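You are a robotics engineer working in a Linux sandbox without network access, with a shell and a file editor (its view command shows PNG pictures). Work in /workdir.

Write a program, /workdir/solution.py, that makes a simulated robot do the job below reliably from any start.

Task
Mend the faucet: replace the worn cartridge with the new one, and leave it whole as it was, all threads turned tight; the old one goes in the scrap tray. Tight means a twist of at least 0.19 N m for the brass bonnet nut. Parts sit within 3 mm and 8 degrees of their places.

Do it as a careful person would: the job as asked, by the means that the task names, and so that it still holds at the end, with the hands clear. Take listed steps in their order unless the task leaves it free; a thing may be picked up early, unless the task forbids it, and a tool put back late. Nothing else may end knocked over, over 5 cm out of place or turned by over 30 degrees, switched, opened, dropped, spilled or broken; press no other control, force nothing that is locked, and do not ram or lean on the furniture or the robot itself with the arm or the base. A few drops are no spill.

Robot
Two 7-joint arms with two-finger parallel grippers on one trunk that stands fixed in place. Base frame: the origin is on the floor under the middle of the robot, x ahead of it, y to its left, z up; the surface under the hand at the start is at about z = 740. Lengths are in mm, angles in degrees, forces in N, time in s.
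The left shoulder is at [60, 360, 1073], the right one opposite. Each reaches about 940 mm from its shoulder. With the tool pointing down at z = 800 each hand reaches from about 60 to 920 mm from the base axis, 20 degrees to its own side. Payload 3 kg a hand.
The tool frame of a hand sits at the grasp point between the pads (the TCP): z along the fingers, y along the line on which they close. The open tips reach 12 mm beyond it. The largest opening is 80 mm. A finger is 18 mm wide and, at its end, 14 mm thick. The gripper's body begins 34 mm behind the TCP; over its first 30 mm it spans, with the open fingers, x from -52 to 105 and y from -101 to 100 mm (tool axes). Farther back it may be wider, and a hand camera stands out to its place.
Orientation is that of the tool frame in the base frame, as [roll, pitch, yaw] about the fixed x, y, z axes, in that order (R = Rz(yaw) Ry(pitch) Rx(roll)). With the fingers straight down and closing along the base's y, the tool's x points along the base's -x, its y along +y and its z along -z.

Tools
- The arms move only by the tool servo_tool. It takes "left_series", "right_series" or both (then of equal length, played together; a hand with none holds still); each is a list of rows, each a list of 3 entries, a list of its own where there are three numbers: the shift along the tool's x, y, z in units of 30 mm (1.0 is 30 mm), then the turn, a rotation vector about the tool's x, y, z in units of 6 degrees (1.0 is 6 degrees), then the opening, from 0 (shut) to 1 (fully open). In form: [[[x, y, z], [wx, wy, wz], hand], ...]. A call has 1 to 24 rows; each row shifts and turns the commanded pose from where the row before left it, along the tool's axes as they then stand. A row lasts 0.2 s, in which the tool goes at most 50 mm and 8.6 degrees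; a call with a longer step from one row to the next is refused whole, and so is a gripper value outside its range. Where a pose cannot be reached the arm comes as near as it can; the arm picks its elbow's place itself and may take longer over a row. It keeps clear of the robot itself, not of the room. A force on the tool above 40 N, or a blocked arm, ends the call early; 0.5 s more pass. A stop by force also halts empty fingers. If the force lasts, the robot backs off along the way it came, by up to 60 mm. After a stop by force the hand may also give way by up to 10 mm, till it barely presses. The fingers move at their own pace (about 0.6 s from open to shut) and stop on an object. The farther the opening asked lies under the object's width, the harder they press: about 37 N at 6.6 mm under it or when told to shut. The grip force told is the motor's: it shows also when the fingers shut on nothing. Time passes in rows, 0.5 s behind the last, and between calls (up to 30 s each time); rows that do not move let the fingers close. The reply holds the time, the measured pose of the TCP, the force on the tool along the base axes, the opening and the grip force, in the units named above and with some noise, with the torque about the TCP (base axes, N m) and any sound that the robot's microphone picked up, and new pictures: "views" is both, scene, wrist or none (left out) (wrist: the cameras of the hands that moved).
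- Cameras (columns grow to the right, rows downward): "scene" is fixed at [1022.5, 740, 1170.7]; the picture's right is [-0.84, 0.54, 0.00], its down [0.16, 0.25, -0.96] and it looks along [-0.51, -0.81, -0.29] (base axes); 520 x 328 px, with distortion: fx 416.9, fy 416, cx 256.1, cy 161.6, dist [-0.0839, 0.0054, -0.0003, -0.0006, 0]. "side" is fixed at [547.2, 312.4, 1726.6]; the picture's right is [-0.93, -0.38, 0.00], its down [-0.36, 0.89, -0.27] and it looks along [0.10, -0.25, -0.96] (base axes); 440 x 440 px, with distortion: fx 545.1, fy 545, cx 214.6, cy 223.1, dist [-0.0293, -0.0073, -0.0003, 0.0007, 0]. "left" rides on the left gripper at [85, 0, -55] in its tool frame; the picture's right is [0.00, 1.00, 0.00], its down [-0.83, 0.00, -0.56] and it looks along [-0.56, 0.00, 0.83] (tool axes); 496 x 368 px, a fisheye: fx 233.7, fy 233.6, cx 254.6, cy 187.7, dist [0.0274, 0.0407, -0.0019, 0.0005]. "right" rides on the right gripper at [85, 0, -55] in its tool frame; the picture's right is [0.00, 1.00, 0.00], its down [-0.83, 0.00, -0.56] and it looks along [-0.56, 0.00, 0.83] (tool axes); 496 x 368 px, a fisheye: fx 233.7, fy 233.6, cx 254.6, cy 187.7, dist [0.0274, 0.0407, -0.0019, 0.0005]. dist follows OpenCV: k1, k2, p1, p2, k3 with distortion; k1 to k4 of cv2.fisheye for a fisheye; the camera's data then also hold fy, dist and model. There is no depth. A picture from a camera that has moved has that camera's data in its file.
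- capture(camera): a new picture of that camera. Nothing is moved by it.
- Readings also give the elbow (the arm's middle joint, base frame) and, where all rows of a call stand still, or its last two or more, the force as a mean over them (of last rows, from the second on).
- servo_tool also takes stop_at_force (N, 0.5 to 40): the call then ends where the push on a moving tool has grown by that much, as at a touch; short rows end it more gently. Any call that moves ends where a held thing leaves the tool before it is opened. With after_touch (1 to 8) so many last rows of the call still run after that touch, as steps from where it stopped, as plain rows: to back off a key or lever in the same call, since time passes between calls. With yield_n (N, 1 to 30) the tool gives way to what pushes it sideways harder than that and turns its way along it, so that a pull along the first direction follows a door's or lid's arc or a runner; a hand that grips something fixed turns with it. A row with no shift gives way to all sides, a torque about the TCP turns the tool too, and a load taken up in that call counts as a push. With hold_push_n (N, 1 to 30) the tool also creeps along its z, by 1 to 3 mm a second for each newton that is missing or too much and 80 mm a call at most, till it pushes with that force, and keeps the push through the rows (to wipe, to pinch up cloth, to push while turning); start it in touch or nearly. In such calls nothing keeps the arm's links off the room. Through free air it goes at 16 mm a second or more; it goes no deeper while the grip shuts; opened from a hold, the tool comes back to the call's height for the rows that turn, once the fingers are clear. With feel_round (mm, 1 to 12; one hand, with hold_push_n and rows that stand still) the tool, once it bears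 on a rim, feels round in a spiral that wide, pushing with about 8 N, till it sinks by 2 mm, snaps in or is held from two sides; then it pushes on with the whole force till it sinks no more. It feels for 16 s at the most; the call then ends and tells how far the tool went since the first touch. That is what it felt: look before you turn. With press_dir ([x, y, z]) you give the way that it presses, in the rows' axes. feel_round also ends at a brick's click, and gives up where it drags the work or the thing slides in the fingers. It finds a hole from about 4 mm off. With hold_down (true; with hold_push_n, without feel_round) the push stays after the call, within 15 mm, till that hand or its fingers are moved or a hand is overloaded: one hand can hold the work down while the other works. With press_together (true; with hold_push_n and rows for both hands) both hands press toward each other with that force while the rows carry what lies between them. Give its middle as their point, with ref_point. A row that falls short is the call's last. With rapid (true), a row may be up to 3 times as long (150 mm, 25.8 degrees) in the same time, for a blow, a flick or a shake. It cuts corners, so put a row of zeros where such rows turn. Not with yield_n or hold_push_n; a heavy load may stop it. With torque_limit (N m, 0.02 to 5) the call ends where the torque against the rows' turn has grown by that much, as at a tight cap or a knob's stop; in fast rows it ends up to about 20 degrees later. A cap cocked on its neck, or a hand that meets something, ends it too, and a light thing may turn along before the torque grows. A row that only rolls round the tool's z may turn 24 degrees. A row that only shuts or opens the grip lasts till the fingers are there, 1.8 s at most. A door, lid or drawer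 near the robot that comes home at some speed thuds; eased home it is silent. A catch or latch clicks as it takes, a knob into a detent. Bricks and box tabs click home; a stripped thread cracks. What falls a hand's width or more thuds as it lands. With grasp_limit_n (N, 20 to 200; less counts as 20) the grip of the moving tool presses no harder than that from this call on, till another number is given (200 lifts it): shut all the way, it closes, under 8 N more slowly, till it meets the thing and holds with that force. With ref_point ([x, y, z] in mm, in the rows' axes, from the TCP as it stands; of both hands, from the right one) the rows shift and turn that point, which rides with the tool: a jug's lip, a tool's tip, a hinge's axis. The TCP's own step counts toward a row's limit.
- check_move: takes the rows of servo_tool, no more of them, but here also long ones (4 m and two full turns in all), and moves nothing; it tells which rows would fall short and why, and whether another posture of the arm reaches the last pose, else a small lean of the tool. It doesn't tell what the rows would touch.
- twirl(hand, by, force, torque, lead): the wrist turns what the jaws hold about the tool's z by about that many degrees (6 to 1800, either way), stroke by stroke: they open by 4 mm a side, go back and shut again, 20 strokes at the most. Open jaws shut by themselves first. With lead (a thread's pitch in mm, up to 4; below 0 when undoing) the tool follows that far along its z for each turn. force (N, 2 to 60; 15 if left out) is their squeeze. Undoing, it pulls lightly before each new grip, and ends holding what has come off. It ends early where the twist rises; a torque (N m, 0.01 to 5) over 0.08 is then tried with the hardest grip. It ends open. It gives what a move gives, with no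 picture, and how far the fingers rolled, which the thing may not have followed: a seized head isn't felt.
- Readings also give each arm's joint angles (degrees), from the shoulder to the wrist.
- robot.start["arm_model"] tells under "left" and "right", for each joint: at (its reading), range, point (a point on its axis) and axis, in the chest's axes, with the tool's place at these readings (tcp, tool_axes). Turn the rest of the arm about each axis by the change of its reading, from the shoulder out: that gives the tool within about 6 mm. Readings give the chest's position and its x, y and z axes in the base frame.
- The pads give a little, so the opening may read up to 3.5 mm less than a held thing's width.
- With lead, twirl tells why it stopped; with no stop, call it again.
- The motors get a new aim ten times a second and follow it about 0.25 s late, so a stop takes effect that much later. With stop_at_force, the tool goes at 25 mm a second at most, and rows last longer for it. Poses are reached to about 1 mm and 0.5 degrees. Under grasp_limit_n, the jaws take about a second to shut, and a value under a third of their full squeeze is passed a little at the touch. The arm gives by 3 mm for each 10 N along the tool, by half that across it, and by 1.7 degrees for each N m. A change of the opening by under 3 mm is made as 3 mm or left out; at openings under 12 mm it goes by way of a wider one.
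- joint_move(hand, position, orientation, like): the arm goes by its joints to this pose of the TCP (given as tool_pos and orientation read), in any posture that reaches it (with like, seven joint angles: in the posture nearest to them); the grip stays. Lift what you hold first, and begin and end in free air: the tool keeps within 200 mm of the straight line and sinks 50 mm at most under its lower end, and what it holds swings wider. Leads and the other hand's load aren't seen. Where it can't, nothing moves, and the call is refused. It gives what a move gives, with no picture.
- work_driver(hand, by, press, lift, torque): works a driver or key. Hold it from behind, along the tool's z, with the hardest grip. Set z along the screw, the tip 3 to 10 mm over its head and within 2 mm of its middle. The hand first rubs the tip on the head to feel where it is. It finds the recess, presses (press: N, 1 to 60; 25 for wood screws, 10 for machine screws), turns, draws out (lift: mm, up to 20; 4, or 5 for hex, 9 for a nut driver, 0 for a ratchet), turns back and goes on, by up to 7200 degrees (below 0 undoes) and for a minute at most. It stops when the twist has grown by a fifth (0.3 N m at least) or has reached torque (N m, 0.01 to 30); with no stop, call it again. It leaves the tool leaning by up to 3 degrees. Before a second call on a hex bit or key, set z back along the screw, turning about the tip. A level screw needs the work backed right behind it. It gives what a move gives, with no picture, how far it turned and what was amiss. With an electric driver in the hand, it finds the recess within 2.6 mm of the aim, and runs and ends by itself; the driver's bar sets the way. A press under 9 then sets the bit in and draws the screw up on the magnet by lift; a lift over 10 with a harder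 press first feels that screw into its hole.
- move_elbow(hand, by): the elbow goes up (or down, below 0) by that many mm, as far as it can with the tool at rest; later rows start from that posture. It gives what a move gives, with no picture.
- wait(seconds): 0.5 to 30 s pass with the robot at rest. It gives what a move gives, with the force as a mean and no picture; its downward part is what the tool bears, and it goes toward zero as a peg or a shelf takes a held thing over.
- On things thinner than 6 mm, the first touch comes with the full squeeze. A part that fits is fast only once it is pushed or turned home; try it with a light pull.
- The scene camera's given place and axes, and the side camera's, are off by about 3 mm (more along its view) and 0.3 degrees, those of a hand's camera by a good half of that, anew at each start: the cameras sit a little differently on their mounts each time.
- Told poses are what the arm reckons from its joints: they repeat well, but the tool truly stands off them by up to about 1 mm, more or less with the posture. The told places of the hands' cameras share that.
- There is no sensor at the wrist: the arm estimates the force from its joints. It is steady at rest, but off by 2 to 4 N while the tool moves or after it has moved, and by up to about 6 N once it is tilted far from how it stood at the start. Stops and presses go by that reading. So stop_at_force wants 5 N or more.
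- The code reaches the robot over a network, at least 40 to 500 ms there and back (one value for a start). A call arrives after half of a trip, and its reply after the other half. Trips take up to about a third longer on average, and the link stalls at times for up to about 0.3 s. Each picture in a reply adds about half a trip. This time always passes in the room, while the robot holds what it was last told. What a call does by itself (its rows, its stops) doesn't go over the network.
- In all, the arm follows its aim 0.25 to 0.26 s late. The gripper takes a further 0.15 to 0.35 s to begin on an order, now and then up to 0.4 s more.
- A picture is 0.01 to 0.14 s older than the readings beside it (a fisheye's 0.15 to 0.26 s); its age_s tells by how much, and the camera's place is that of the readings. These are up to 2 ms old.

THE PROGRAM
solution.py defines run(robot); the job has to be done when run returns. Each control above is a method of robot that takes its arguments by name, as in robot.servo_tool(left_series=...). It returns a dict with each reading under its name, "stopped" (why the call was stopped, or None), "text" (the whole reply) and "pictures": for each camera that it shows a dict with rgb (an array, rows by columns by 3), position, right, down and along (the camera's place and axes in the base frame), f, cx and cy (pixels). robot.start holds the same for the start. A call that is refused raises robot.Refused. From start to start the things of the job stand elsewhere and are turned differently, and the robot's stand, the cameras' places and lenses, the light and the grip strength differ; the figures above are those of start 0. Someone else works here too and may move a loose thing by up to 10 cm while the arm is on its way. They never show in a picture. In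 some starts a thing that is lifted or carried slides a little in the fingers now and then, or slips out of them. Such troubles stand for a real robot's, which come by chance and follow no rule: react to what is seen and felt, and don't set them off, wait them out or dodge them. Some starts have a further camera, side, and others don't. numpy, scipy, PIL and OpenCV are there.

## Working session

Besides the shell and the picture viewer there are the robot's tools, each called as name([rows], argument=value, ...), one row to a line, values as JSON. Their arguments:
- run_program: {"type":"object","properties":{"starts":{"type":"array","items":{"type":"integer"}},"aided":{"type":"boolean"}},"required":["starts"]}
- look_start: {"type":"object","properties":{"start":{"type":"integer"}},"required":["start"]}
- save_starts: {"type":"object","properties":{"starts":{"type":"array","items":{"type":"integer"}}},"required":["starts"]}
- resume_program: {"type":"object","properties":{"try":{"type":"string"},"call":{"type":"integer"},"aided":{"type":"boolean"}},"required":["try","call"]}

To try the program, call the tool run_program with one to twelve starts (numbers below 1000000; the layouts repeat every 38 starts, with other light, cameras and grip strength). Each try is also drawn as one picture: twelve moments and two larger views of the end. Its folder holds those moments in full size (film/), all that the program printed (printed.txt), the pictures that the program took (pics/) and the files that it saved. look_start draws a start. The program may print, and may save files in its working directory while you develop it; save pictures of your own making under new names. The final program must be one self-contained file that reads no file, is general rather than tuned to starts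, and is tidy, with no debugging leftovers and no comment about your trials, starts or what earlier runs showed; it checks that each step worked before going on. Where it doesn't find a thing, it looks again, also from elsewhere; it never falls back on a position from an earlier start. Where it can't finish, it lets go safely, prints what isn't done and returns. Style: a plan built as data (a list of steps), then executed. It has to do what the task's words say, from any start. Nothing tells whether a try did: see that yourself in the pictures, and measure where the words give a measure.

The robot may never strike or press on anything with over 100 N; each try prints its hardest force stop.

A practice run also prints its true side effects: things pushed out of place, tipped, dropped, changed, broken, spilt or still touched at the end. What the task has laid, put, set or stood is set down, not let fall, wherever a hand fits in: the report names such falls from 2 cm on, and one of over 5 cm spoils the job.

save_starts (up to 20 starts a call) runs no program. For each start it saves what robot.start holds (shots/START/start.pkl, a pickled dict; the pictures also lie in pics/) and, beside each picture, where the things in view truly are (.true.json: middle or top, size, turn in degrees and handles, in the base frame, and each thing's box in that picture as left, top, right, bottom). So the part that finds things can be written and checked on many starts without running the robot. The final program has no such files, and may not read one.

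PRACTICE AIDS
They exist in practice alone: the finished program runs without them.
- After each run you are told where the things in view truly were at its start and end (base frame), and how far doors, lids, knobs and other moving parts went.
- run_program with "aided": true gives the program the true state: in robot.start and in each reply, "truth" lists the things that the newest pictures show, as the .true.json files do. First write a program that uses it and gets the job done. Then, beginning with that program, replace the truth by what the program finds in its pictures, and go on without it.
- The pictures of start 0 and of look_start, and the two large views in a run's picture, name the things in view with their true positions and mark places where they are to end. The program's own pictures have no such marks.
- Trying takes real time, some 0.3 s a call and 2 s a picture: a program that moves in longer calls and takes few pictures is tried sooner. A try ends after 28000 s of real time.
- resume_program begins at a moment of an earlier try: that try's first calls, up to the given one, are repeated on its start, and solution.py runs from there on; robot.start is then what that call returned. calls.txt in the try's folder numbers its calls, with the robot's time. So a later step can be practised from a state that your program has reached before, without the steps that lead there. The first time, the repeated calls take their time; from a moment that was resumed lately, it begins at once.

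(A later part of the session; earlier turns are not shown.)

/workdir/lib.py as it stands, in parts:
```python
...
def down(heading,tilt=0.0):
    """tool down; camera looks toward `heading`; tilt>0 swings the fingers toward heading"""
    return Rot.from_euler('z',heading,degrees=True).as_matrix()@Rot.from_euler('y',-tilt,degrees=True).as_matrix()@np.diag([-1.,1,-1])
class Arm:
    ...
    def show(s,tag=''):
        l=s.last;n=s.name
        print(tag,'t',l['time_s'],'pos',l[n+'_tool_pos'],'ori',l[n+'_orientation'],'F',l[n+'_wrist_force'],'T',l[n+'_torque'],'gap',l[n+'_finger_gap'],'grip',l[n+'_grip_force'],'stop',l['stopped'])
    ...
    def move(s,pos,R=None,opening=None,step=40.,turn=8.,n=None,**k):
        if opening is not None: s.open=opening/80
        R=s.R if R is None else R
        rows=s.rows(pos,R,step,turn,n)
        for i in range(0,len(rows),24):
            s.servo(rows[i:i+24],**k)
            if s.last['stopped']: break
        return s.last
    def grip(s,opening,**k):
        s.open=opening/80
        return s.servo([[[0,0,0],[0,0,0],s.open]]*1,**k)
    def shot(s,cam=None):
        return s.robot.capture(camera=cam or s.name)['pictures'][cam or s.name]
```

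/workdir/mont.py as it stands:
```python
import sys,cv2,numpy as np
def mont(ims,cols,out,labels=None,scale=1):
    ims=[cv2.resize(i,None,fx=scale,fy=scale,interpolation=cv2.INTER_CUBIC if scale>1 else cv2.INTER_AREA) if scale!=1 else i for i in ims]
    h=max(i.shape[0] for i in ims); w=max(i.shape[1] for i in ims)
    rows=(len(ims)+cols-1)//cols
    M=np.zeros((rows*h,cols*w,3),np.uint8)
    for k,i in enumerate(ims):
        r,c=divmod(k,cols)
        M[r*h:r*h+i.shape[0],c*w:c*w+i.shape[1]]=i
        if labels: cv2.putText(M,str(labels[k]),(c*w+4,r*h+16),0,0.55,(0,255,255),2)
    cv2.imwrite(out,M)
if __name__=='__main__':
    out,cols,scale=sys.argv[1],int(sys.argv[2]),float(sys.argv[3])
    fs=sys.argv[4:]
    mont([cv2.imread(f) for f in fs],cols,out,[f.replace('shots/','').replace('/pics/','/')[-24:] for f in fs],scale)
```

View /workdir/view/a.png

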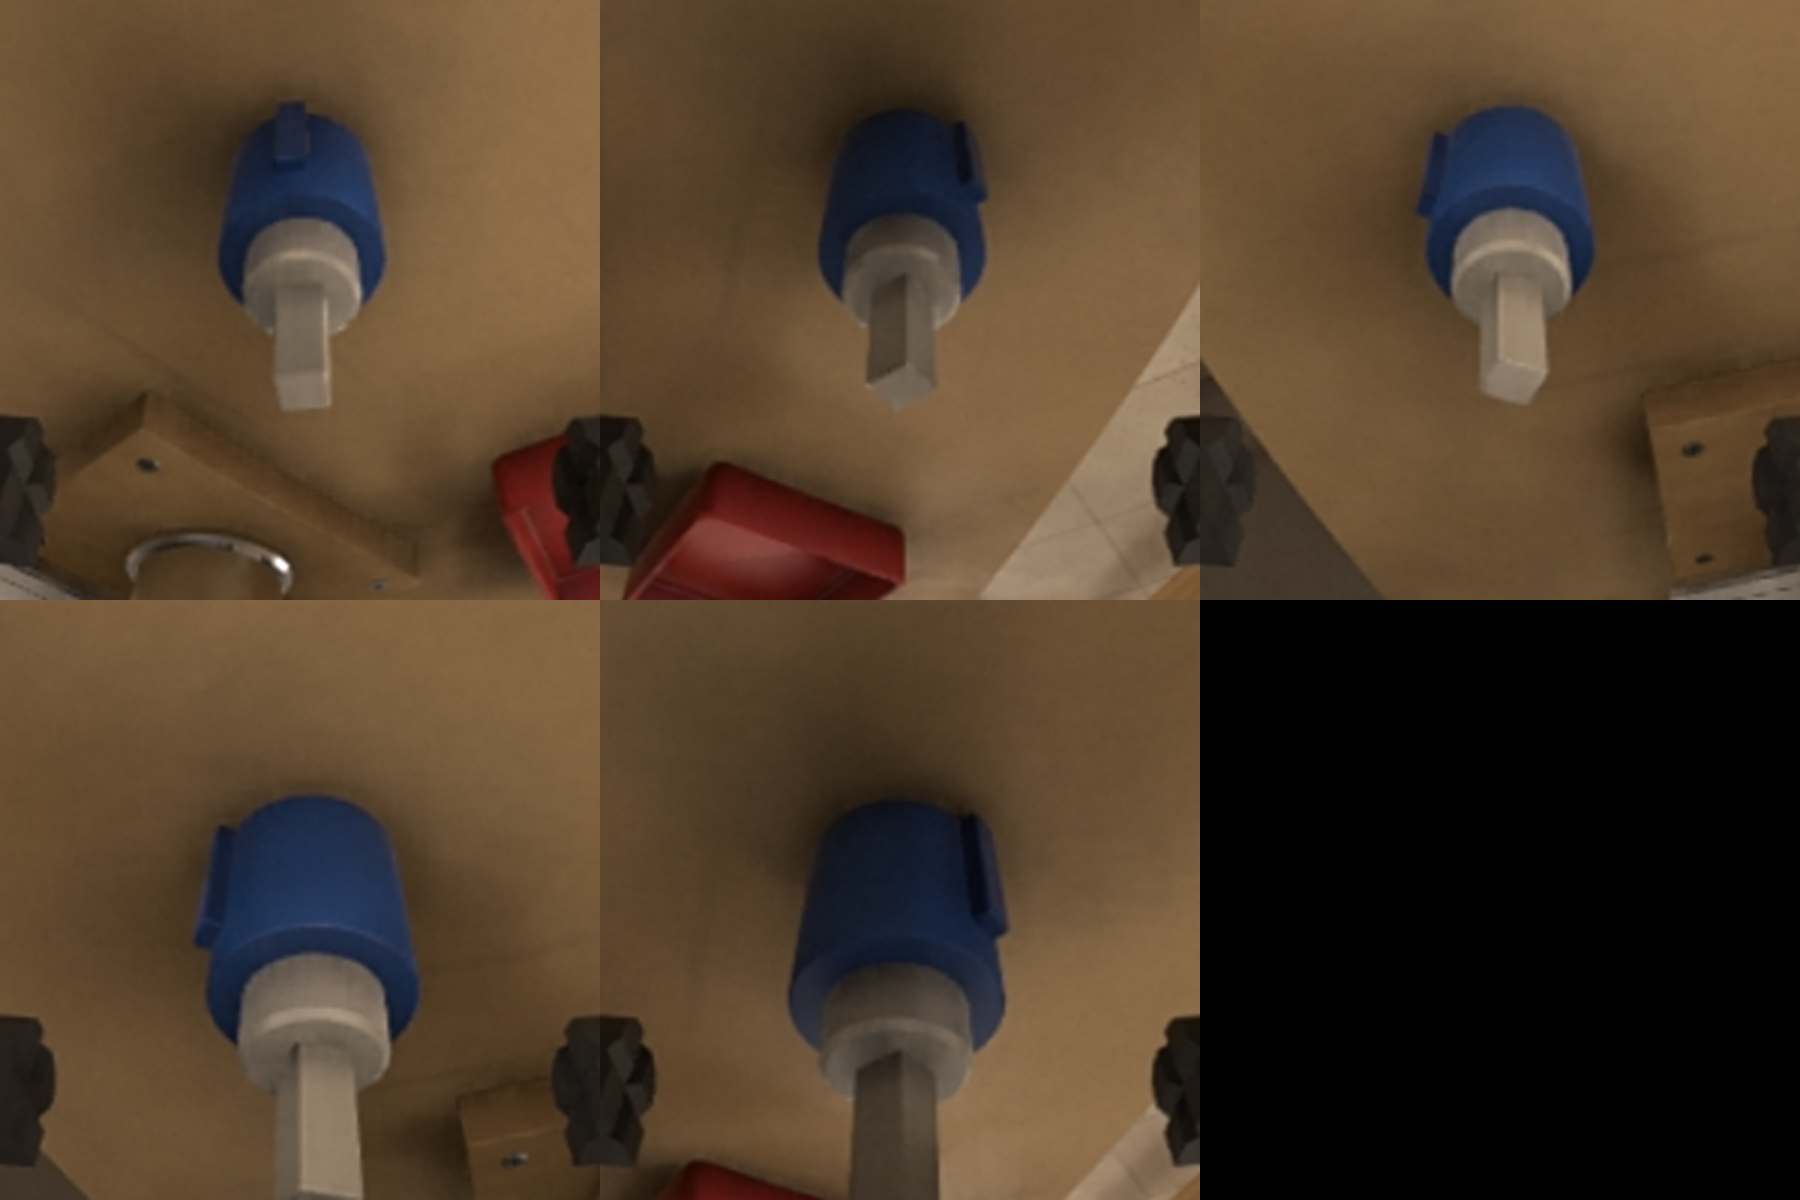

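View /workdir/view/b.png

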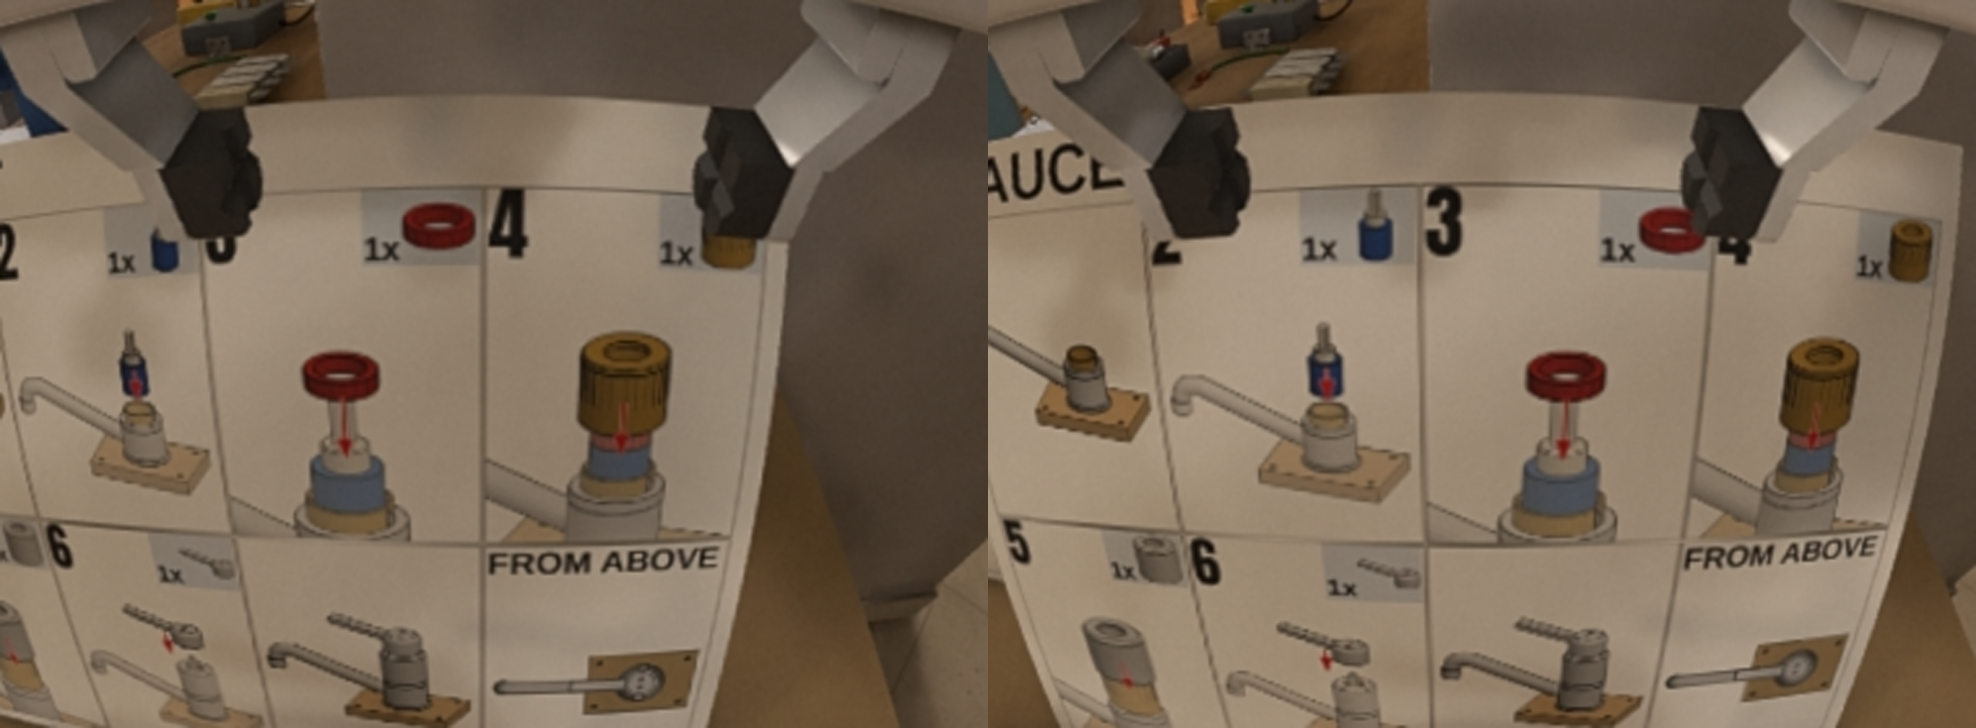

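```bash
cd /workdir; cat > solution.py <<'E'
import sys; sys.path.insert(0,'/workdir')
from lib import *
def truth(r,names=('lever','dome','nut','ring','cartridge','stop')):
    for t in r.get('truth',[]):
        if not any(k in t['name'] for k in ('tile','leaflet','tray')): print('    ',t)
def run(robot):
    a=Arm(robot,'right'); b=Arm(robot,'left')
    F=np.array([619,-60.]); C=np.array([454,-26.])
    a.move([*F,1000],down(45)); a.show()
    for i in range(2):
        a.grip(80); a.show('zero')
    for i in range(3):
        a.move([*F,1000],down(45)); a.show('again')
    b.move([540,130,900],down(-70,30)); b.show(); truth(robot.capture(camera='left'))
    a.move([*F,930],down(45)); a.move([*F,878],down(45),step=10); a.show()
    a.grip(0); a.show('grip'); a.shot(); b.shot()
    for i in range(12):
        a.move(a.pos+[0,0,2],n=1); a.show('pull')
    a.move(a.pos+[0,0,50]); a.show(); a.shot(); truth(robot.capture(camera='left'))
E
```

```text
(no output)
```

run_program(starts=[0], aided=true)

```text
start 0: the program ran to its end; ended at 31 s after 28 calls; force stops 0; side effects: mixer lever is still touched; picture: runs/004_start0/film.png
truly, at the start (base frame, mm): new cartridge middle [454.0, -26.0, 777.0], turned 97.0 degrees; faucet lever middle [644.0, -35.0, 879.0], turned -135.0 degrees; chrome dome middle [619.0, -60.0, 834.0], turned -135.0 degrees; scrap tray top [601.0, 104.0, 744.0], turned -153.0 degrees; scrap tray middle [601.0, 104.0, 752.0], turned -153.0 degrees; faucet leaflet middle [849.0, -96.0, 873.0], turned -134.0 degrees; blue liner tile middle [745.0, 250.0, 748.0], turned -45.0 degrees; green tile middle [764.0, 320.0, 745.0], turned -135.0 degrees
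truly, at the end (base frame, mm): new cartridge middle [454.0, -26.0, 777.0], turned 97.0 degrees; faucet lever middle [643.0, -35.0, 953.0], turned -135.0 degrees; brass bonnet nut middle [619.0, -60.0, 833.0], turned -135.0 degrees; chrome dome middle [619.0, -60.0, 834.0], turned -135.0 degrees; worn cartridge middle [620.0, -61.0, 839.0], turned -135.0 degrees; scrap tray top [601.0, 104.0, 744.0], turned -153.0 degrees; scrap tray middle [601.0, 104.0, 752.0], turned -153.0 degrees; faucet leaflet middle [849.0, -96.0, 873.0], turned -134.0 degrees; blue liner tile middle [745.0, 250.0, 748.0], turned -45.0 degrees; green tile middle [764.0, 320.0, 745.0], turned -135.0 degrees; blue liner tile middle [841.0, 155.0, 748.0], turned -45.0 degrees; patterned tile middle [820.0, 264.0, 745.0], turned 45.0 degrees; long white tile middle [894.0, 190.0, 745.0], turned -45.0 degrees; green tile middle [820.0, 376.0, 745.0], turned -135.0 degrees; patterned tile middle [876.0, 320.0, 745.0], turned -135.0 degrees
None
pull t 17.2 pos [618.7, -59.3, 879.1] ori [-180.0, 0.3, -134.9] F [0.6, 1.2, -1.6] T [-0.17, -0.06, -0.02] gap 44.9 grip 36.9 stop None
pull t 18.2 pos [618.7, -59.6, 881.0] ori [-180.0, 0.3, -134.9] F [0.6, 0.6, -0.7] T [-0.14, -0.11, -0.05] gap 44.9 grip 36.7 stop None
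pull t 19.2 pos [618.7, -59.5, 883.1] ori [-180.0, 0.3, -134.9] F [0.7, 0.5, -1.7] T [-0.08, -0.1, -0.02] gap 44.9 grip 37.3 stop None
pull t 20.3 pos [618.7, -59.9, 885.1] ori [-180.0, 0.3, -134.9] F [0.6, 0.5, -2.4] T [-0.08, -0.1, -0.07] gap 44.9 grip 36.6 stop None
pull t 21.2 pos [618.7, -59.8, 887.3] ori [-180.0, 0.3, -134.9] F [0.1, 0.8, -1.8] T [-0.06, -0.16, -0.08] gap 44.9 grip 37.5 stop None
pull t 22.3 pos [618.8, -59.7, 889.4] ori [-180.0, 0.3, -134.9] F [1.0, -0.4, -2.5] T [0.04, -0.05, -0.02] gap 44.9 grip 36.8 stop None
pull t 23.3 pos [619.0, -59.8, 890.8] ori [-180.0, 0.3, -134.9] F [0.5, -0.5, -3.2] T [0.01, -0.09, -0.01] gap 44.9 grip 36.6 stop None
pull t 24.4 pos [618.8, -59.7, 893.3] ori [-180.0, 0.3, -134.9] F [0.7, 0.7, -2.3] T [-0.08, -0.08, -0.03] gap 44.9 grip 37.4 stop None
pull t 25.4 pos [618.9, -59.9, 895.2] ori [-180.0, 0.3, -134.9] F [0.5, 0.7, -2.1] T [-0.14, -0.08, -0.01] gap 44.9 grip 36.7 stop None
pull t 26.4 pos [618.8, -60.0, 897.6] ori [-180.0, 0.3, -134.9] F [-0.2, 0.4, -2.2] T [-0.07, -0.13, 0.06] gap 44.9 grip 37.1 stop None
pull t 27.4 pos [618.7, -59.9, 899.4] ori [-180.0, 0.3, -134.9] F [1.2, 0.0, -2.0] T [-0.04, 0.05, 0.04] gap 44.9 grip 37.4 stop None
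pull t 28.5 pos [618.7, -59.8, 901.6] ori [-180.0, 0.3, -134.9] F [1.2, 0.5, -2.6] T [-0.11, 0.02, 0.11] gap 44.9 grip 37.2 stop None
 t 29.7 pos [618.3, -59.7, 951.9] ori [-180.0, 0.3, -134.9] F [1.1, 1.6, -1.4] T [-0.15, 0.01, 0.1] gap 44.9 grip 36.4 stop None
     {'name': 'new cartridge', 'centre': [454.0, -26.0, 777.0], 'size': [35.0, 38.0, 74.0], 'yaw': 97.0, 'tilt': 0, 'foot_top_z': [740.0, 814.0]}
     {'name': 'faucet lever', 'centre': [643.0, -35.0, 953.0], 'size': [115.0, 45.0, 40.0], 'yaw': -135.0, 'tilt': 4, 'foot_top_z': [929.0, 977.0]}
     {'name': 'brass bonnet nut', 'centre': [619.0, -60.0, 833.0], 'size': [48.0, 48.0, 42.0], 'yaw': -135.0, 'tilt': 0, 'foot_top_z': [812.0, 853.0]}
     {'name': 'chrome dome', 'centre': [619.0, -60.0, 834.0], 'size': [55.0, 55.0, 48.0], 'yaw': -135.0, 'tilt': 0, 'foot_top_z': [810.0, 858.0]}
     {'name': 'worn cartridge', 'centre': [620.0, -61.0, 839.0], 'size': [35.0, 38.0, 74.0], 'yaw': -135.0, 'tilt': 0, 'foot_top_z': [802.0, 876.0]}
```

```bash
cd /workdir; head -16 runs/004_start0/printed.txt | cut -c1-220; python3 mont.py view/a.png 3 1.3 $(ls runs/004_start0/pics/*.png | grep -v 000_)
```

```text
 t 2.0 pos [619.2, -59.9, 1000.2] ori [179.8, -0.1, -134.9] F [1.3, 0.5, 0.2] T [-0.13, -0.03, 0.04] gap 80.0 grip 0.0 stop None
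zero t 3.0 pos [619.1, -60.4, 1000.1] ori [179.8, -0.2, -134.9] F [1.3, 0.9, 1.6] T [-0.14, -0.04, -0.03] gap 80.0 grip 0.0 stop None
zero t 4.0 pos [619.1, -60.4, 1000.1] ori [179.8, -0.2, -134.9] F [1.1, 0.8, 1.6] T [-0.13, -0.06, -0.02] gap 80.0 grip 0.0 stop None
again t 4.9 pos [619.1, -60.3, 1000.4] ori [-179.8, 0.5, -134.9] F [1.8, 0.7, -0.6] T [-0.04, 0.04, -0.02] gap 80.0 grip 0.0 stop None
again t 5.9 pos [619.2, -59.3, 998.9] ori [179.8, -0.2, -135.5] F [0.9, -0.6, 0.9] T [0.02, -0.09, 0.03] gap 80.0 grip 0.1 stop None
again t 6.9 pos [619.0, -59.6, 1000.7] ori [-179.8, -0.1, -134.6] F [0.2, -1.1, -0.6] T [0.04, -0.06, 0.0] gap 80.0 grip 0.1 stop None
 t 9.7 pos [539.5, 130.7, 900.4] ori [179.7, 30.0, 109.9] F [0.1, -1.6, -0.5] T [0.17, 0.06, 0.08] gap 80.0 grip 0.0 stop None
     {'name': 'new cartridge', 'centre': [454.0, -26.0, 777.0], 'size': [35.0, 38.0, 74.0], 'yaw': 97.0, 'tilt': 0, 'foot_top_z': [740.0, 814.0]}
     {'name': 'faucet lever', 'centre': [644.0, -35.0, 879.0], 'size': [115.0, 45.0, 40.0], 'yaw': -135.0, 'tilt': 4, 'foot_top_z': [855.0, 903.0]}
     {'name': 'chrome dome', 'centre': [619.0, -60.0, 834.0], 'size': [55.0, 55.0, 48.0], 'yaw': -135.0, 'tilt': 0, 'foot_top_z': [810.0, 858.0]}
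 t 13.3 pos [618.9, -59.5, 877.5] ori [180.0, 0.3, -135.2] F [0.8, 0.4, 0.3] T [-0.08, -0.01, 0.03] gap 80.0 grip 0.2 stop None
grip t 15.4 pos [618.7, -59.5, 877.6] ori [-180.0, 0.3, -134.9] F [0.4, 1.3, -0.1] T [-0.18, -0.02, 0.04] gap 44.9 grip 37.5 stop None
pull t 17.2 pos [618.7, -59.3, 879.1] ori [-180.0, 0.3, -134.9] F [0.6, 1.2, -1.6] T [-0.17, -0.06, -0.02] gap 44.9 grip 36.9 stop None
pull t 18.2 pos [618.7, -59.6, 881.0] ori [-180.0, 0.3, -134.9] F [0.6, 0.6, -0.7] T [-0.14, -0.11, -0.05] gap 44.9 grip 36.7 stop None
pull t 19.2 pos [618.7, -59.5, 883.1] ori [-180.0, 0.3, -134.9] F [0.7, 0.5, -1.7] T [-0.08, -0.1, -0.02] gap 44.9 grip 37.3 stop None
pull t 20.3 pos [618.7, -59.9, 885.1] ori [-180.0, 0.3, -134.9] F [0.6, 0.5, -2.4] T [-0.08, -0.1, -0.07] gap 44.9 grip 36.6 stop None
```

View /workdir/view/a.png

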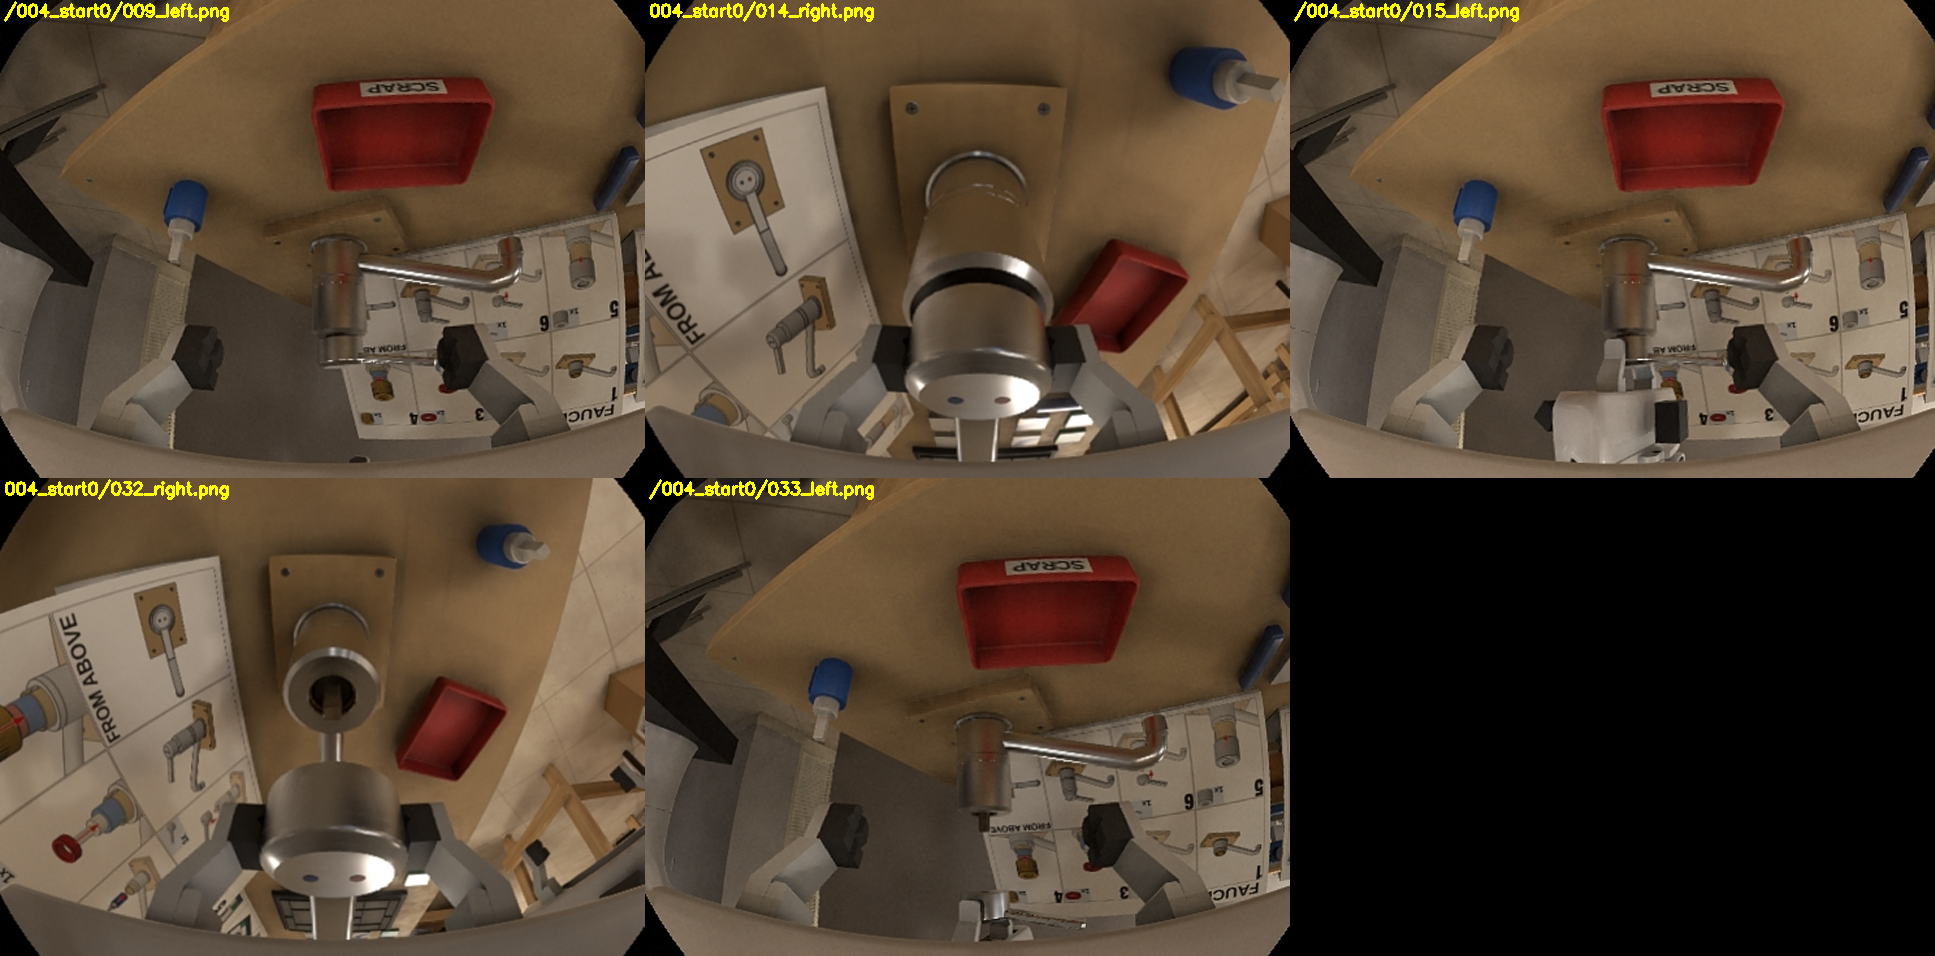

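```bash
cd /workdir; cat >> lib.py <<'E'
def truth(r):
    for t in r.get('truth',[]):
        if not any(k in t['name'] for k in ('tile','leaflet','tray')): print('    ',t['name'],t.get('centre'),t['size'],t['yaw'],t.get('tilt'),t.get('foot_top_z'))
E
cat > solution.py <<'E'
import sys; sys.path.insert(0,'/workdir')
from lib import *
def run(robot):
    a=Arm(robot,'right'); b=Arm(robot,'left'); a.open=0
    F=np.array([619,-60.]); C=np.array([454,-26.])
    P=np.array([540,-180.])
    a.move([*P,950],down(45)); a.move([*P,775]); a.show()
    a.move([*P,745],stop_at_force=6,step=2); a.show('touch'); print(a.last['text'][:300])
    a.grip(80); a.move([*P,830]); a.shot(); truth(robot.capture(camera='right'))
    a.move([*P,950]); a.move([*F,950],down(45)); a.move([*F,900]); a.shot()
    a.move([*F,842],step=10); a.show(); a.grip(0); a.show('grip');a.shot()
    for i in range(4):
        a.move(a.pos+[0,0,2],n=1,stop_at_force=15); a.show('pull')
    truth(robot.capture(camera='left'))
E
```

```text
(no output)
```

resume_program(try="runs/004_start0", call=28, aided=true)

```text
start 0: the program ran to its end; ended at 54 s after 19 calls; force stops 0; side effects: mixer dome is still touched; picture: runs/005_start0/film.png
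truly, at the start (base frame, mm): new cartridge middle [454.0, -26.0, 777.0], turned 97.0 degrees; faucet lever middle [644.0, -35.0, 879.0], turned -135.0 degrees; chrome dome middle [619.0, -60.0, 834.0], turned -135.0 degrees; scrap tray top [601.0, 104.0, 744.0], turned -153.0 degrees; scrap tray middle [601.0, 104.0, 752.0], turned -153.0 degrees; faucet leaflet middle [849.0, -96.0, 873.0], turned -134.0 degrees; blue liner tile middle [745.0, 250.0, 748.0], turned -45.0 degrees; green tile middle [764.0, 320.0, 745.0], turned -135.0 degrees
truly, at the end (base frame, mm): new cartridge middle [454.0, -26.0, 777.0], turned 97.0 degrees; faucet lever middle [564.0, -157.0, 760.0], turned -135.0 degrees; brass bonnet nut middle [619.0, -60.0, 833.0], turned -135.0 degrees; chrome dome middle [620.0, -61.0, 841.0], turned -135.0 degrees; worn cartridge middle [620.0, -61.0, 839.0], turned -135.0 degrees; scrap tray top [601.0, 104.0, 744.0], turned -153.0 degrees; scrap tray middle [601.0, 104.0, 752.0], turned -153.0 degrees; faucet leaflet middle [849.0, -96.0, 873.0], turned -134.0 degrees; blue liner tile middle [745.0, 250.0, 748.0], turned -45.0 degrees; blue liner tile middle [841.0, 155.0, 748.0], turned -45.0 degrees; green tile middle [764.0, 320.0, 745.0], turned -135.0 degrees; patterned tile middle [820.0, 264.0, 745.0], turned 45.0 degrees; long white tile middle [894.0, 190.0, 745.0], turned -45.0 degrees; green tile middle [820.0, 376.0, 745.0], turned -135.0 degrees; patterned tile middle [876.0, 320.0, 745.0], turned -135.0 degrees
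 t 33.9 pos [540.0, -179.5, 775.9] ori [179.8, 0.0, -134.8] F [0.4, -0.1, 0.3] T [-0.02, 0.02, 0.04] gap 44.9 grip 36.9 stop None
touch t 36.9 pos [540.3, -180.2, 757.9] ori [179.7, 0.0, -134.9] F [1.0, 0.2, 0.6] T [0.06, -0.03, 0.1] gap 44.9 grip 36.8 stop stopped in row 11 (right hand): the force on the tool changed by as much as was asked; the commanded pose now lies on the row's line, as far along as the tool got
time_s: 36.9
left_tool_pos: [539.6, 130.3, 900.1]
left_orientation: [179.8, 29.9, 110.1]
left_wrist_force: [-2.3, -1.2, 0.3]
left_torque: [0.19, -0.09, 0.2]
left_finger_gap: 80.0
left_grip_force: 0.0
left_joint angles: [21.2, 9.9, 4.7, 137.9, 64.3, 21.6, -102.9]
left_elbow: [184.0, 305.0, 1370.0]
ri
     new cartridge [454.0, -26.0, 777.0] [35.0, 38.0, 74.0] 97.0 0 [740.0, 814.0]
     faucet lever [564.0, -157.0, 760.0] [115.0, 45.0, 40.0] -135.0 0 [740.0, 780.0]
     chrome dome [619.0, -60.0, 834.0] [55.0, 55.0, 48.0] -135.0 0 [810.0, 858.0]
     worn cartridge [620.0, -61.0, 839.0] [35.0, 38.0, 74.0] -135.0 0 [802.0, 876.0]
 t 47.5 pos [619.0, -60.5, 841.7] ori [-179.8, -0.1, -135.0] F [0.8, 0.5, 2.4] T [-0.1, -0.08, 0.21] gap 79.8 grip 0.2 stop None
grip t 49.6 pos [618.6, -60.1, 841.7] ori [-179.9, -0.2, -134.9] F [-2.3, 2.1, 2.0] T [-0.12, -0.12, 0.16] gap 54.7 grip 36.9 stop None
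pull t 51.0 pos [618.6, -60.1, 841.7] ori [-179.9, -0.2, -134.9] F [-1.6, 2.5, -0.2] T [-0.1, -0.15, 0.16] gap 54.7 grip 37.2 stop None
pull t 52.0 pos [618.5, -60.1, 841.7] ori [-179.9, -0.2, -134.9] F [-0.3, 3.6, -4.1] T [-0.1, -0.19, 0.16] gap 54.7 grip 37.2 stop None
pull t 53.0 pos [618.5, -60.1, 841.7] ori [-179.9, -0.2, -134.9] F [1.2, 4.4, -8.3] T [-0.08, -0.24, 0.15] gap 54.7 grip 36.6 stop None
pull t 53.9 pos [619.2, -60.8, 848.8] ori [-179.9, -0.2, -134.9] F [1.0, 0.1, -1.0] T [0.0, 0.03, 0.03] gap 54.7 grip 37.1 stop None
     new cartridge [454.0, -26.0, 777.0] [35.0, 38.0, 74.0] 97.0 0 [740.0, 814.0]
     faucet lever [564.0, -157.0, 760.0] [115.0, 45.0, 40.0] -135.0 0 [740.0, 780.0]
     brass bonnet nut [619.0, -60.0, 833.0] [48.0, 48.0, 42.0] -135.0 0 [812.0, 853.0]
     chrome dome [620.0, -61.0, 841.0] [55.0, 55.0, 48.0] -135.0 0 [817.0, 865.0]
     worn cartridge [620.0, -61.0, 839.0] [35.0, 38.0, 74.0] -135.0 0 [802.0, 876.0]
```

```bash
cd /workdir; cat > solution.py <<'E'
import sys; sys.path.insert(0,'/workdir')
from lib import *
def run(robot):
    a=Arm(robot,'right'); b=Arm(robot,'left'); a.open=0
    F=np.array([619,-60.]); C=np.array([454,-26.])
    P=np.array([480,-120.])
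    a.move([*F,930],step=15); a.shot()
    a.move([*P,930],down(45)); a.move([*P,785]); a.show()
    a.move([*P,765],stop_at_force=6,step=2); a.show('touch')
    a.grip(80); a.move([*P,830]); a.shot(); truth(robot.capture(camera='right'))
    a.move([*P,950]); a.move([*F,950],down(45)); a.move([*F,900]); a.shot(); b.shot()
    a.move([*F,840],step=10); a.show(); a.grip(56)
    for i in range(3):
        a.last=robot.twirl(hand='right',by=-360,force=40,lead=-1.5,torque=1.0); a.show('twirl'); print([l for l in a.last['text'].split('\n') if not l.startswith(('left','right','chest'))])
        truth(robot.capture(camera='left'))
        if a.gap<49: break
E
```

```text
(no output)
```

resume_program(try="runs/005_start0", call=47, aided=true)

```text
start 0: the program ran to its end; ended at 172 s after 22 calls; force stops 0; side effects: none; picture: runs/006_start0/film.png
truly, at the start (base frame, mm): new cartridge middle [454.0, -26.0, 777.0], turned 97.0 degrees; faucet lever middle [644.0, -35.0, 879.0], turned -135.0 degrees; chrome dome middle [619.0, -60.0, 834.0], turned -135.0 degrees; scrap tray top [601.0, 104.0, 744.0], turned -153.0 degrees; scrap tray middle [601.0, 104.0, 752.0], turned -153.0 degrees; faucet leaflet middle [849.0, -96.0, 873.0], turned -134.0 degrees; blue liner tile middle [745.0, 250.0, 748.0], turned -45.0 degrees; green tile middle [764.0, 320.0, 745.0], turned -135.0 degrees
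truly, at the end (base frame, mm): new cartridge middle [454.0, -26.0, 777.0], turned 97.0 degrees; limit ring middle [619.0, -60.0, 845.0], turned -135.0 degrees; faucet lever middle [564.0, -157.0, 760.0], turned -135.0 degrees; brass bonnet nut middle [619.0, -60.0, 837.0], turned -134.0 degrees; chrome dome middle [480.0, -120.0, 764.0], turned -135.0 degrees; worn cartridge middle [620.0, -61.0, 839.0], turned -135.0 degrees; scrap tray top [601.0, 104.0, 744.0], turned -153.0 degrees; scrap tray middle [601.0, 104.0, 752.0], turned -153.0 degrees; faucet leaflet middle [849.0, -96.0, 873.0], turned -134.0 degrees; blue liner tile middle [745.0, 250.0, 748.0], turned -45.0 degrees; blue liner tile middle [841.0, 155.0, 748.0], turned -45.0 degrees; green tile middle [764.0, 320.0, 745.0], turned -135.0 degrees; patterned tile middle [820.0, 264.0, 745.0], turned 45.0 degrees; long white tile middle [894.0, 190.0, 745.0], turned -45.0 degrees; green tile middle [820.0, 376.0, 745.0], turned -135.0 degrees; patterned tile middle [876.0, 320.0, 745.0], turned -135.0 degrees
 tool changed by as much as was asked; the commanded pose now lies on the row's line, as far along as the tool got
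     new cartridge [454.0, -26.0, 777.0] [35.0, 38.0, 74.0] 97.0 0 [740.0, 814.0]
     faucet lever [564.0, -157.0, 760.0] [115.0, 45.0, 40.0] -135.0 0 [740.0, 780.0]
     brass bonnet nut [619.0, -60.0, 833.0] [48.0, 48.0, 42.0] -135.0 0 [812.0, 853.0]
     chrome dome [480.0, -120.0, 764.0] [55.0, 55.0, 48.0] -135.0 0 [740.0, 788.0]
     worn cartridge [620.0, -61.0, 839.0] [35.0, 38.0, 74.0] -135.0 0 [802.0, 876.0]
 t 75.0 pos [618.8, -59.2, 841.4] ori [-179.8, 0.1, -134.9] F [1.5, 0.7, 3.1] T [-0.23, 0.0, 0.09] gap 79.8 grip 0.0 stop None
twirl t 101.7 pos [618.5, -59.9, 843.4] ori [179.9, -0.2, 45.2] F [-0.1, 0.5, 0.1] T [-0.02, -0.15, 0.07] gap 71.5 grip 0.1 stop None
['time_s: 101.7', 'fingers rolled: -360.0', 'strokes: 3']
     new cartridge [454.0, -26.0, 777.0] [35.0, 38.0, 74.0] 97.0 0 [740.0, 814.0]
     faucet lever [564.0, -157.0, 760.0] [115.0, 45.0, 40.0] -135.0 0 [740.0, 780.0]
     brass bonnet nut [619.0, -60.0, 834.0] [48.0, 48.0, 42.0] -135.0 0 [813.0, 855.0]
     chrome dome [480.0, -120.0, 764.0] [55.0, 55.0, 48.0] -135.0 0 [740.0, 788.0]
     worn cartridge [620.0, -61.0, 839.0] [35.0, 38.0, 74.0] -135.0 0 [802.0, 876.0]
twirl t 136.1 pos [618.4, -59.8, 845.3] ori [-179.7, 0.2, 45.6] F [1.6, 0.7, -0.5] T [-0.17, 0.1, 0.02] gap 71.8 grip 0.2 stop None
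['time_s: 136.1', 'fingers rolled: -360.0', 'strokes: 3']
     new cartridge [454.0, -26.0, 777.0] [35.0, 38.0, 74.0] 97.0 0 [740.0, 814.0]
     faucet lever [564.0, -157.0, 760.0] [115.0, 45.0, 40.0] -135.0 0 [740.0, 780.0]
     brass bonnet nut [619.0, -60.0, 836.0] [48.0, 48.0, 42.0] -134.0 0 [815.0, 857.0]
     chrome dome [480.0, -120.0, 764.0] [55.0, 55.0, 48.0] -135.0 0 [740.0, 788.0]
     worn cartridge [620.0, -61.0, 839.0] [35.0, 38.0, 74.0] -135.0 0 [802.0, 876.0]
twirl t 171.6 pos [618.4, -60.0, 846.5] ori [179.9, 0.4, 46.1] F [1.6, 2.2, 0.6] T [-0.29, 0.01, 0.0] gap 71.5 grip 0.2 stop None
['time_s: 171.6', 'fingers rolled: -360.0', 'strokes: 3']
     new cartridge [454.0, -26.0, 777.0] [35.0, 38.0, 74.0] 97.0 0 [740.0, 814.0]
     faucet lever [564.0, -157.0, 760.0] [115.0, 45.0, 40.0] -135.0 0 [740.0, 780.0]
     brass bonnet nut [619.0, -60.0, 837.0] [48.0, 48.0, 42.0] -134.0 0 [816.0, 858.0]
     chrome dome [480.0, -120.0, 764.0] [55.0, 55.0, 48.0] -135.0 0 [740.0, 788.0]
     worn cartridge [620.0, -61.0, 839.0] [35.0, 38.0, 74.0] -135.0 0 [802.0, 876.0]
```

```bash
cd /workdir; cat >> lib.py <<'E'
def extra(r): return [l for l in r['text'].split('\n') if not l.startswith(('left_','right_','chest','time_s'))]
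E
cat > solution.py <<'E'
import sys; sys.path.insert(0,'/workdir')
from lib import *
def run(robot):
    a=Arm(robot,'right'); b=Arm(robot,'left'); a.open=0
    print(robot.start['right_joint angles'])
    for i in range(5):
        a.last=robot.twirl(hand='right',by=-180,force=40,lead=-1.5,torque=1.0); a.show('twirl'); print(extra(a.last),a.last['right_joint angles'])
        truth(robot.capture(camera='left'))
        if a.gap<49: break
E
```

```text
(no output)
```

resume_program(try="runs/006_start0", call=69, aided=true)

```text
start 0: the program ran to its end; ended at 262 s after 10 calls; force stops 0; side effects: mixer nut is still touched; picture: runs/007_start0/film.png
truly, at the start (base frame, mm): new cartridge middle [454.0, -26.0, 777.0], turned 97.0 degrees; faucet lever middle [644.0, -35.0, 879.0], turned -135.0 degrees; chrome dome middle [619.0, -60.0, 834.0], turned -135.0 degrees; scrap tray top [601.0, 104.0, 744.0], turned -153.0 degrees; scrap tray middle [601.0, 104.0, 752.0], turned -153.0 degrees; faucet leaflet middle [849.0, -96.0, 873.0], turned -134.0 degrees; blue liner tile middle [745.0, 250.0, 748.0], turned -45.0 degrees; green tile middle [764.0, 320.0, 745.0], turned -135.0 degrees
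truly, at the end (base frame, mm): new cartridge middle [454.0, -26.0, 777.0], turned 97.0 degrees; limit ring middle [619.0, -60.0, 845.0], turned -135.0 degrees; faucet lever middle [564.0, -157.0, 760.0], turned -135.0 degrees; brass bonnet nut middle [619.0, -60.0, 837.0], turned -131.0 degrees; chrome dome middle [480.0, -121.0, 764.0], turned -135.0 degrees; worn cartridge middle [620.0, -61.0, 839.0], turned -135.0 degrees; scrap tray top [601.0, 104.0, 744.0], turned -153.0 degrees; scrap tray middle [601.0, 104.0, 752.0], turned -153.0 degrees; faucet leaflet middle [849.0, -96.0, 873.0], turned -134.0 degrees; blue liner tile middle [745.0, 250.0, 748.0], turned -45.0 degrees; green tile middle [764.0, 320.0, 745.0], turned -135.0 degrees; blue liner tile middle [841.0, 155.0, 748.0], turned -45.0 degrees; patterned tile middle [820.0, 264.0, 745.0], turned 45.0 degrees; long white tile middle [894.0, 190.0, 745.0], turned -45.0 degrees; green tile middle [820.0, 376.0, 745.0], turned -135.0 degrees; patterned tile middle [876.0, 320.0, 745.0], turned -135.0 degrees
 45.0, 40.0] -135.0 0 [740.0, 780.0]
     brass bonnet nut [619.0, -60.0, 837.0] [48.0, 48.0, 42.0] -133.0 0 [817.0, 858.0]
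     chrome dome [480.0, -121.0, 764.0] [55.0, 55.0, 48.0] -135.0 0 [740.0, 788.0]
     worn cartridge [620.0, -61.0, 839.0] [35.0, 38.0, 74.0] -135.0 0 [802.0, 876.0]
twirl t 224.8 pos [618.3, -60.1, 847.3] ori [179.9, -0.8, -37.6] F [2.0, 0.7, -0.5] T [-0.06, -0.02, 0.08] gap 74.5 grip 0.0 stop the twist at the wrist rose to the torque asked for
['fingers rolled: -15.0', 'strokes: 2', 'stopped: the twist at the wrist rose to the torque asked for'] [0.9, 36.2, 29.2, 107.6, -26.3, 42.7, -97.3]
     new cartridge [454.0, -26.0, 777.0] [35.0, 38.0, 74.0] 97.0 0 [740.0, 814.0]
     faucet lever [564.0, -157.0, 760.0] [115.0, 45.0, 40.0] -135.0 0 [740.0, 780.0]
     brass bonnet nut [619.0, -60.0, 837.0] [48.0, 48.0, 42.0] -133.0 0 [817.0, 858.0]
     chrome dome [480.0, -121.0, 764.0] [55.0, 55.0, 48.0] -135.0 0 [740.0, 788.0]
     worn cartridge [620.0, -61.0, 839.0] [35.0, 38.0, 74.0] -135.0 0 [802.0, 876.0]
twirl t 238.6 pos [618.6, -60.1, 847.2] ori [-180.0, -0.8, -29.1] F [0.1, 1.1, -1.7] T [-0.17, -0.07, -0.01] gap 73.4 grip 0.1 stop the twist at the wrist rose to the torque asked for
['fingers rolled: -7.0', 'strokes: 2', 'stopped: the twist at the wrist rose to the torque asked for'] [-0.4, 36.6, 30.7, 107.6, -27.7, 42.8, -104.9]
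     new cartridge [454.0, -26.0, 777.0] [35.0, 38.0, 74.0] 97.0 0 [740.0, 814.0]
     faucet lever [564.0, -157.0, 760.0] [115.0, 45.0, 40.0] -135.0 0 [740.0, 780.0]
     brass bonnet nut [619.0, -60.0, 837.0] [48.0, 48.0, 42.0] -135.0 0 [816.0, 858.0]
     chrome dome [480.0, -121.0, 764.0] [55.0, 55.0, 48.0] -135.0 0 [740.0, 788.0]
     worn cartridge [620.0, -61.0, 839.0] [35.0, 38.0, 74.0] -135.0 0 [802.0, 876.0]
twirl t 261.4 pos [604.4, -90.5, 844.3] ori [179.5, 0.9, 68.2] F [0.7, 0.1, 1.7] T [-0.02, 0.03, -0.07] gap 0.0 grip 28.4 stop the grip shut on nothing
['fingers rolled: -63.0', 'strokes: 2', 'stopped: the grip shut on nothing'] [-18.1, 41.1, 47.3, 111.8, -43.1, 46.8, -194.4]
     new cartridge [454.0, -26.0, 777.0] [35.0, 38.0, 74.0] 97.0 0 [740.0, 814.0]
     faucet lever [564.0, -157.0, 760.0] [115.0, 45.0, 40.0] -135.0 0 [740.0, 780.0]
     brass bonnet nut [619.0, -60.0, 837.0] [48.0, 48.0, 42.0] -131.0 0 [817.0, 858.0]
     chrome dome [480.0, -121.0, 764.0] [55.0, 55.0, 48.0] -135.0 0 [740.0, 788.0]
     worn cartridge [620.0, -61.0, 839.0] [35.0, 38.0, 74.0] -135.0 0 [802.0, 876.0]
```

```bash
cd /workdir; grep -v "^     [ncfw]" runs/007_start0/printed.txt | cut -c1-250; python3 mont.py view/a.png 3 1.3 $(ls runs/006_start0/pics/*right.png | tail -3) $(ls runs/007_start0/pics/*left.png | tail -5 | sed -n '1p;3p;5p')
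```

```text
[-11.7, 42.7, 43.9, 105.9, -39.5, 48.1, -173.6]
twirl t 193.5 pos [618.1, -60.0, 846.3] ori [-180.0, -0.7, -62.2] F [0.5, 0.4, -0.5] T [-0.02, 0.02, -0.04] gap 72.2 grip 0.1 stop the twist at the wrist rose to the torque asked for
['fingers rolled: -7.0', 'strokes: 2', 'stopped: the twist at the wrist rose to the torque asked for'] [4.9, 35.1, 24.9, 107.6, -22.3, 42.1, -75.1]
     brass bonnet nut [619.0, -60.0, 837.0] [48.0, 48.0, 42.0] -136.0 0 [816.0, 858.0]
twirl t 210.8 pos [619.0, -61.4, 847.2] ori [179.9, -0.6, -62.2] F [1.0, -0.7, 0.6] T [0.07, 0.0, 0.04] gap 74.3 grip 0.0 stop the twist at the wrist rose to the torque asked for
['fingers rolled: -52.0', 'strokes: 2', 'stopped: the twist at the wrist rose to the torque asked for'] [4.8, 35.0, 24.9, 107.6, -22.1, 42.1, -75.4]
     brass bonnet nut [619.0, -60.0, 837.0] [48.0, 48.0, 42.0] -133.0 0 [817.0, 858.0]
twirl t 224.8 pos [618.3, -60.1, 847.3] ori [179.9, -0.8, -37.6] F [2.0, 0.7, -0.5] T [-0.06, -0.02, 0.08] gap 74.5 grip 0.0 stop the twist at the wrist rose to the torque asked for
['fingers rolled: -15.0', 'strokes: 2', 'stopped: the twist at the wrist rose to the torque asked for'] [0.9, 36.2, 29.2, 107.6, -26.3, 42.7, -97.3]
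     brass bonnet nut [619.0, -60.0, 837.0] [48.0, 48.0, 42.0] -133.0 0 [817.0, 858.0]
twirl t 238.6 pos [618.6, -60.1, 847.2] ori [-180.0, -0.8, -29.1] F [0.1, 1.1, -1.7] T [-0.17, -0.07, -0.01] gap 73.4 grip 0.1 stop the twist at the wrist rose to the torque asked for
['fingers rolled: -7.0', 'strokes: 2', 'stopped: the twist at the wrist rose to the torque asked for'] [-0.4, 36.6, 30.7, 107.6, -27.7, 42.8, -104.9]
     brass bonnet nut [619.0, -60.0, 837.0] [48.0, 48.0, 42.0] -135.0 0 [816.0, 858.0]
twirl t 261.4 pos [604.4, -90.5, 844.3] ori [179.5, 0.9, 68.2] F [0.7, 0.1, 1.7] T [-0.02, 0.03, -0.07] gap 0.0 grip 28.4 stop the grip shut on nothing
['fingers rolled: -63.0', 'strokes: 2', 'stopped: the grip shut on nothing'] [-18.1, 41.1, 47.3, 111.8, -43.1, 46.8, -194.4]
     brass bonnet nut [619.0, -60.0, 837.0] [48.0, 48.0, 42.0] -131.0 0 [817.0, 858.0]
```

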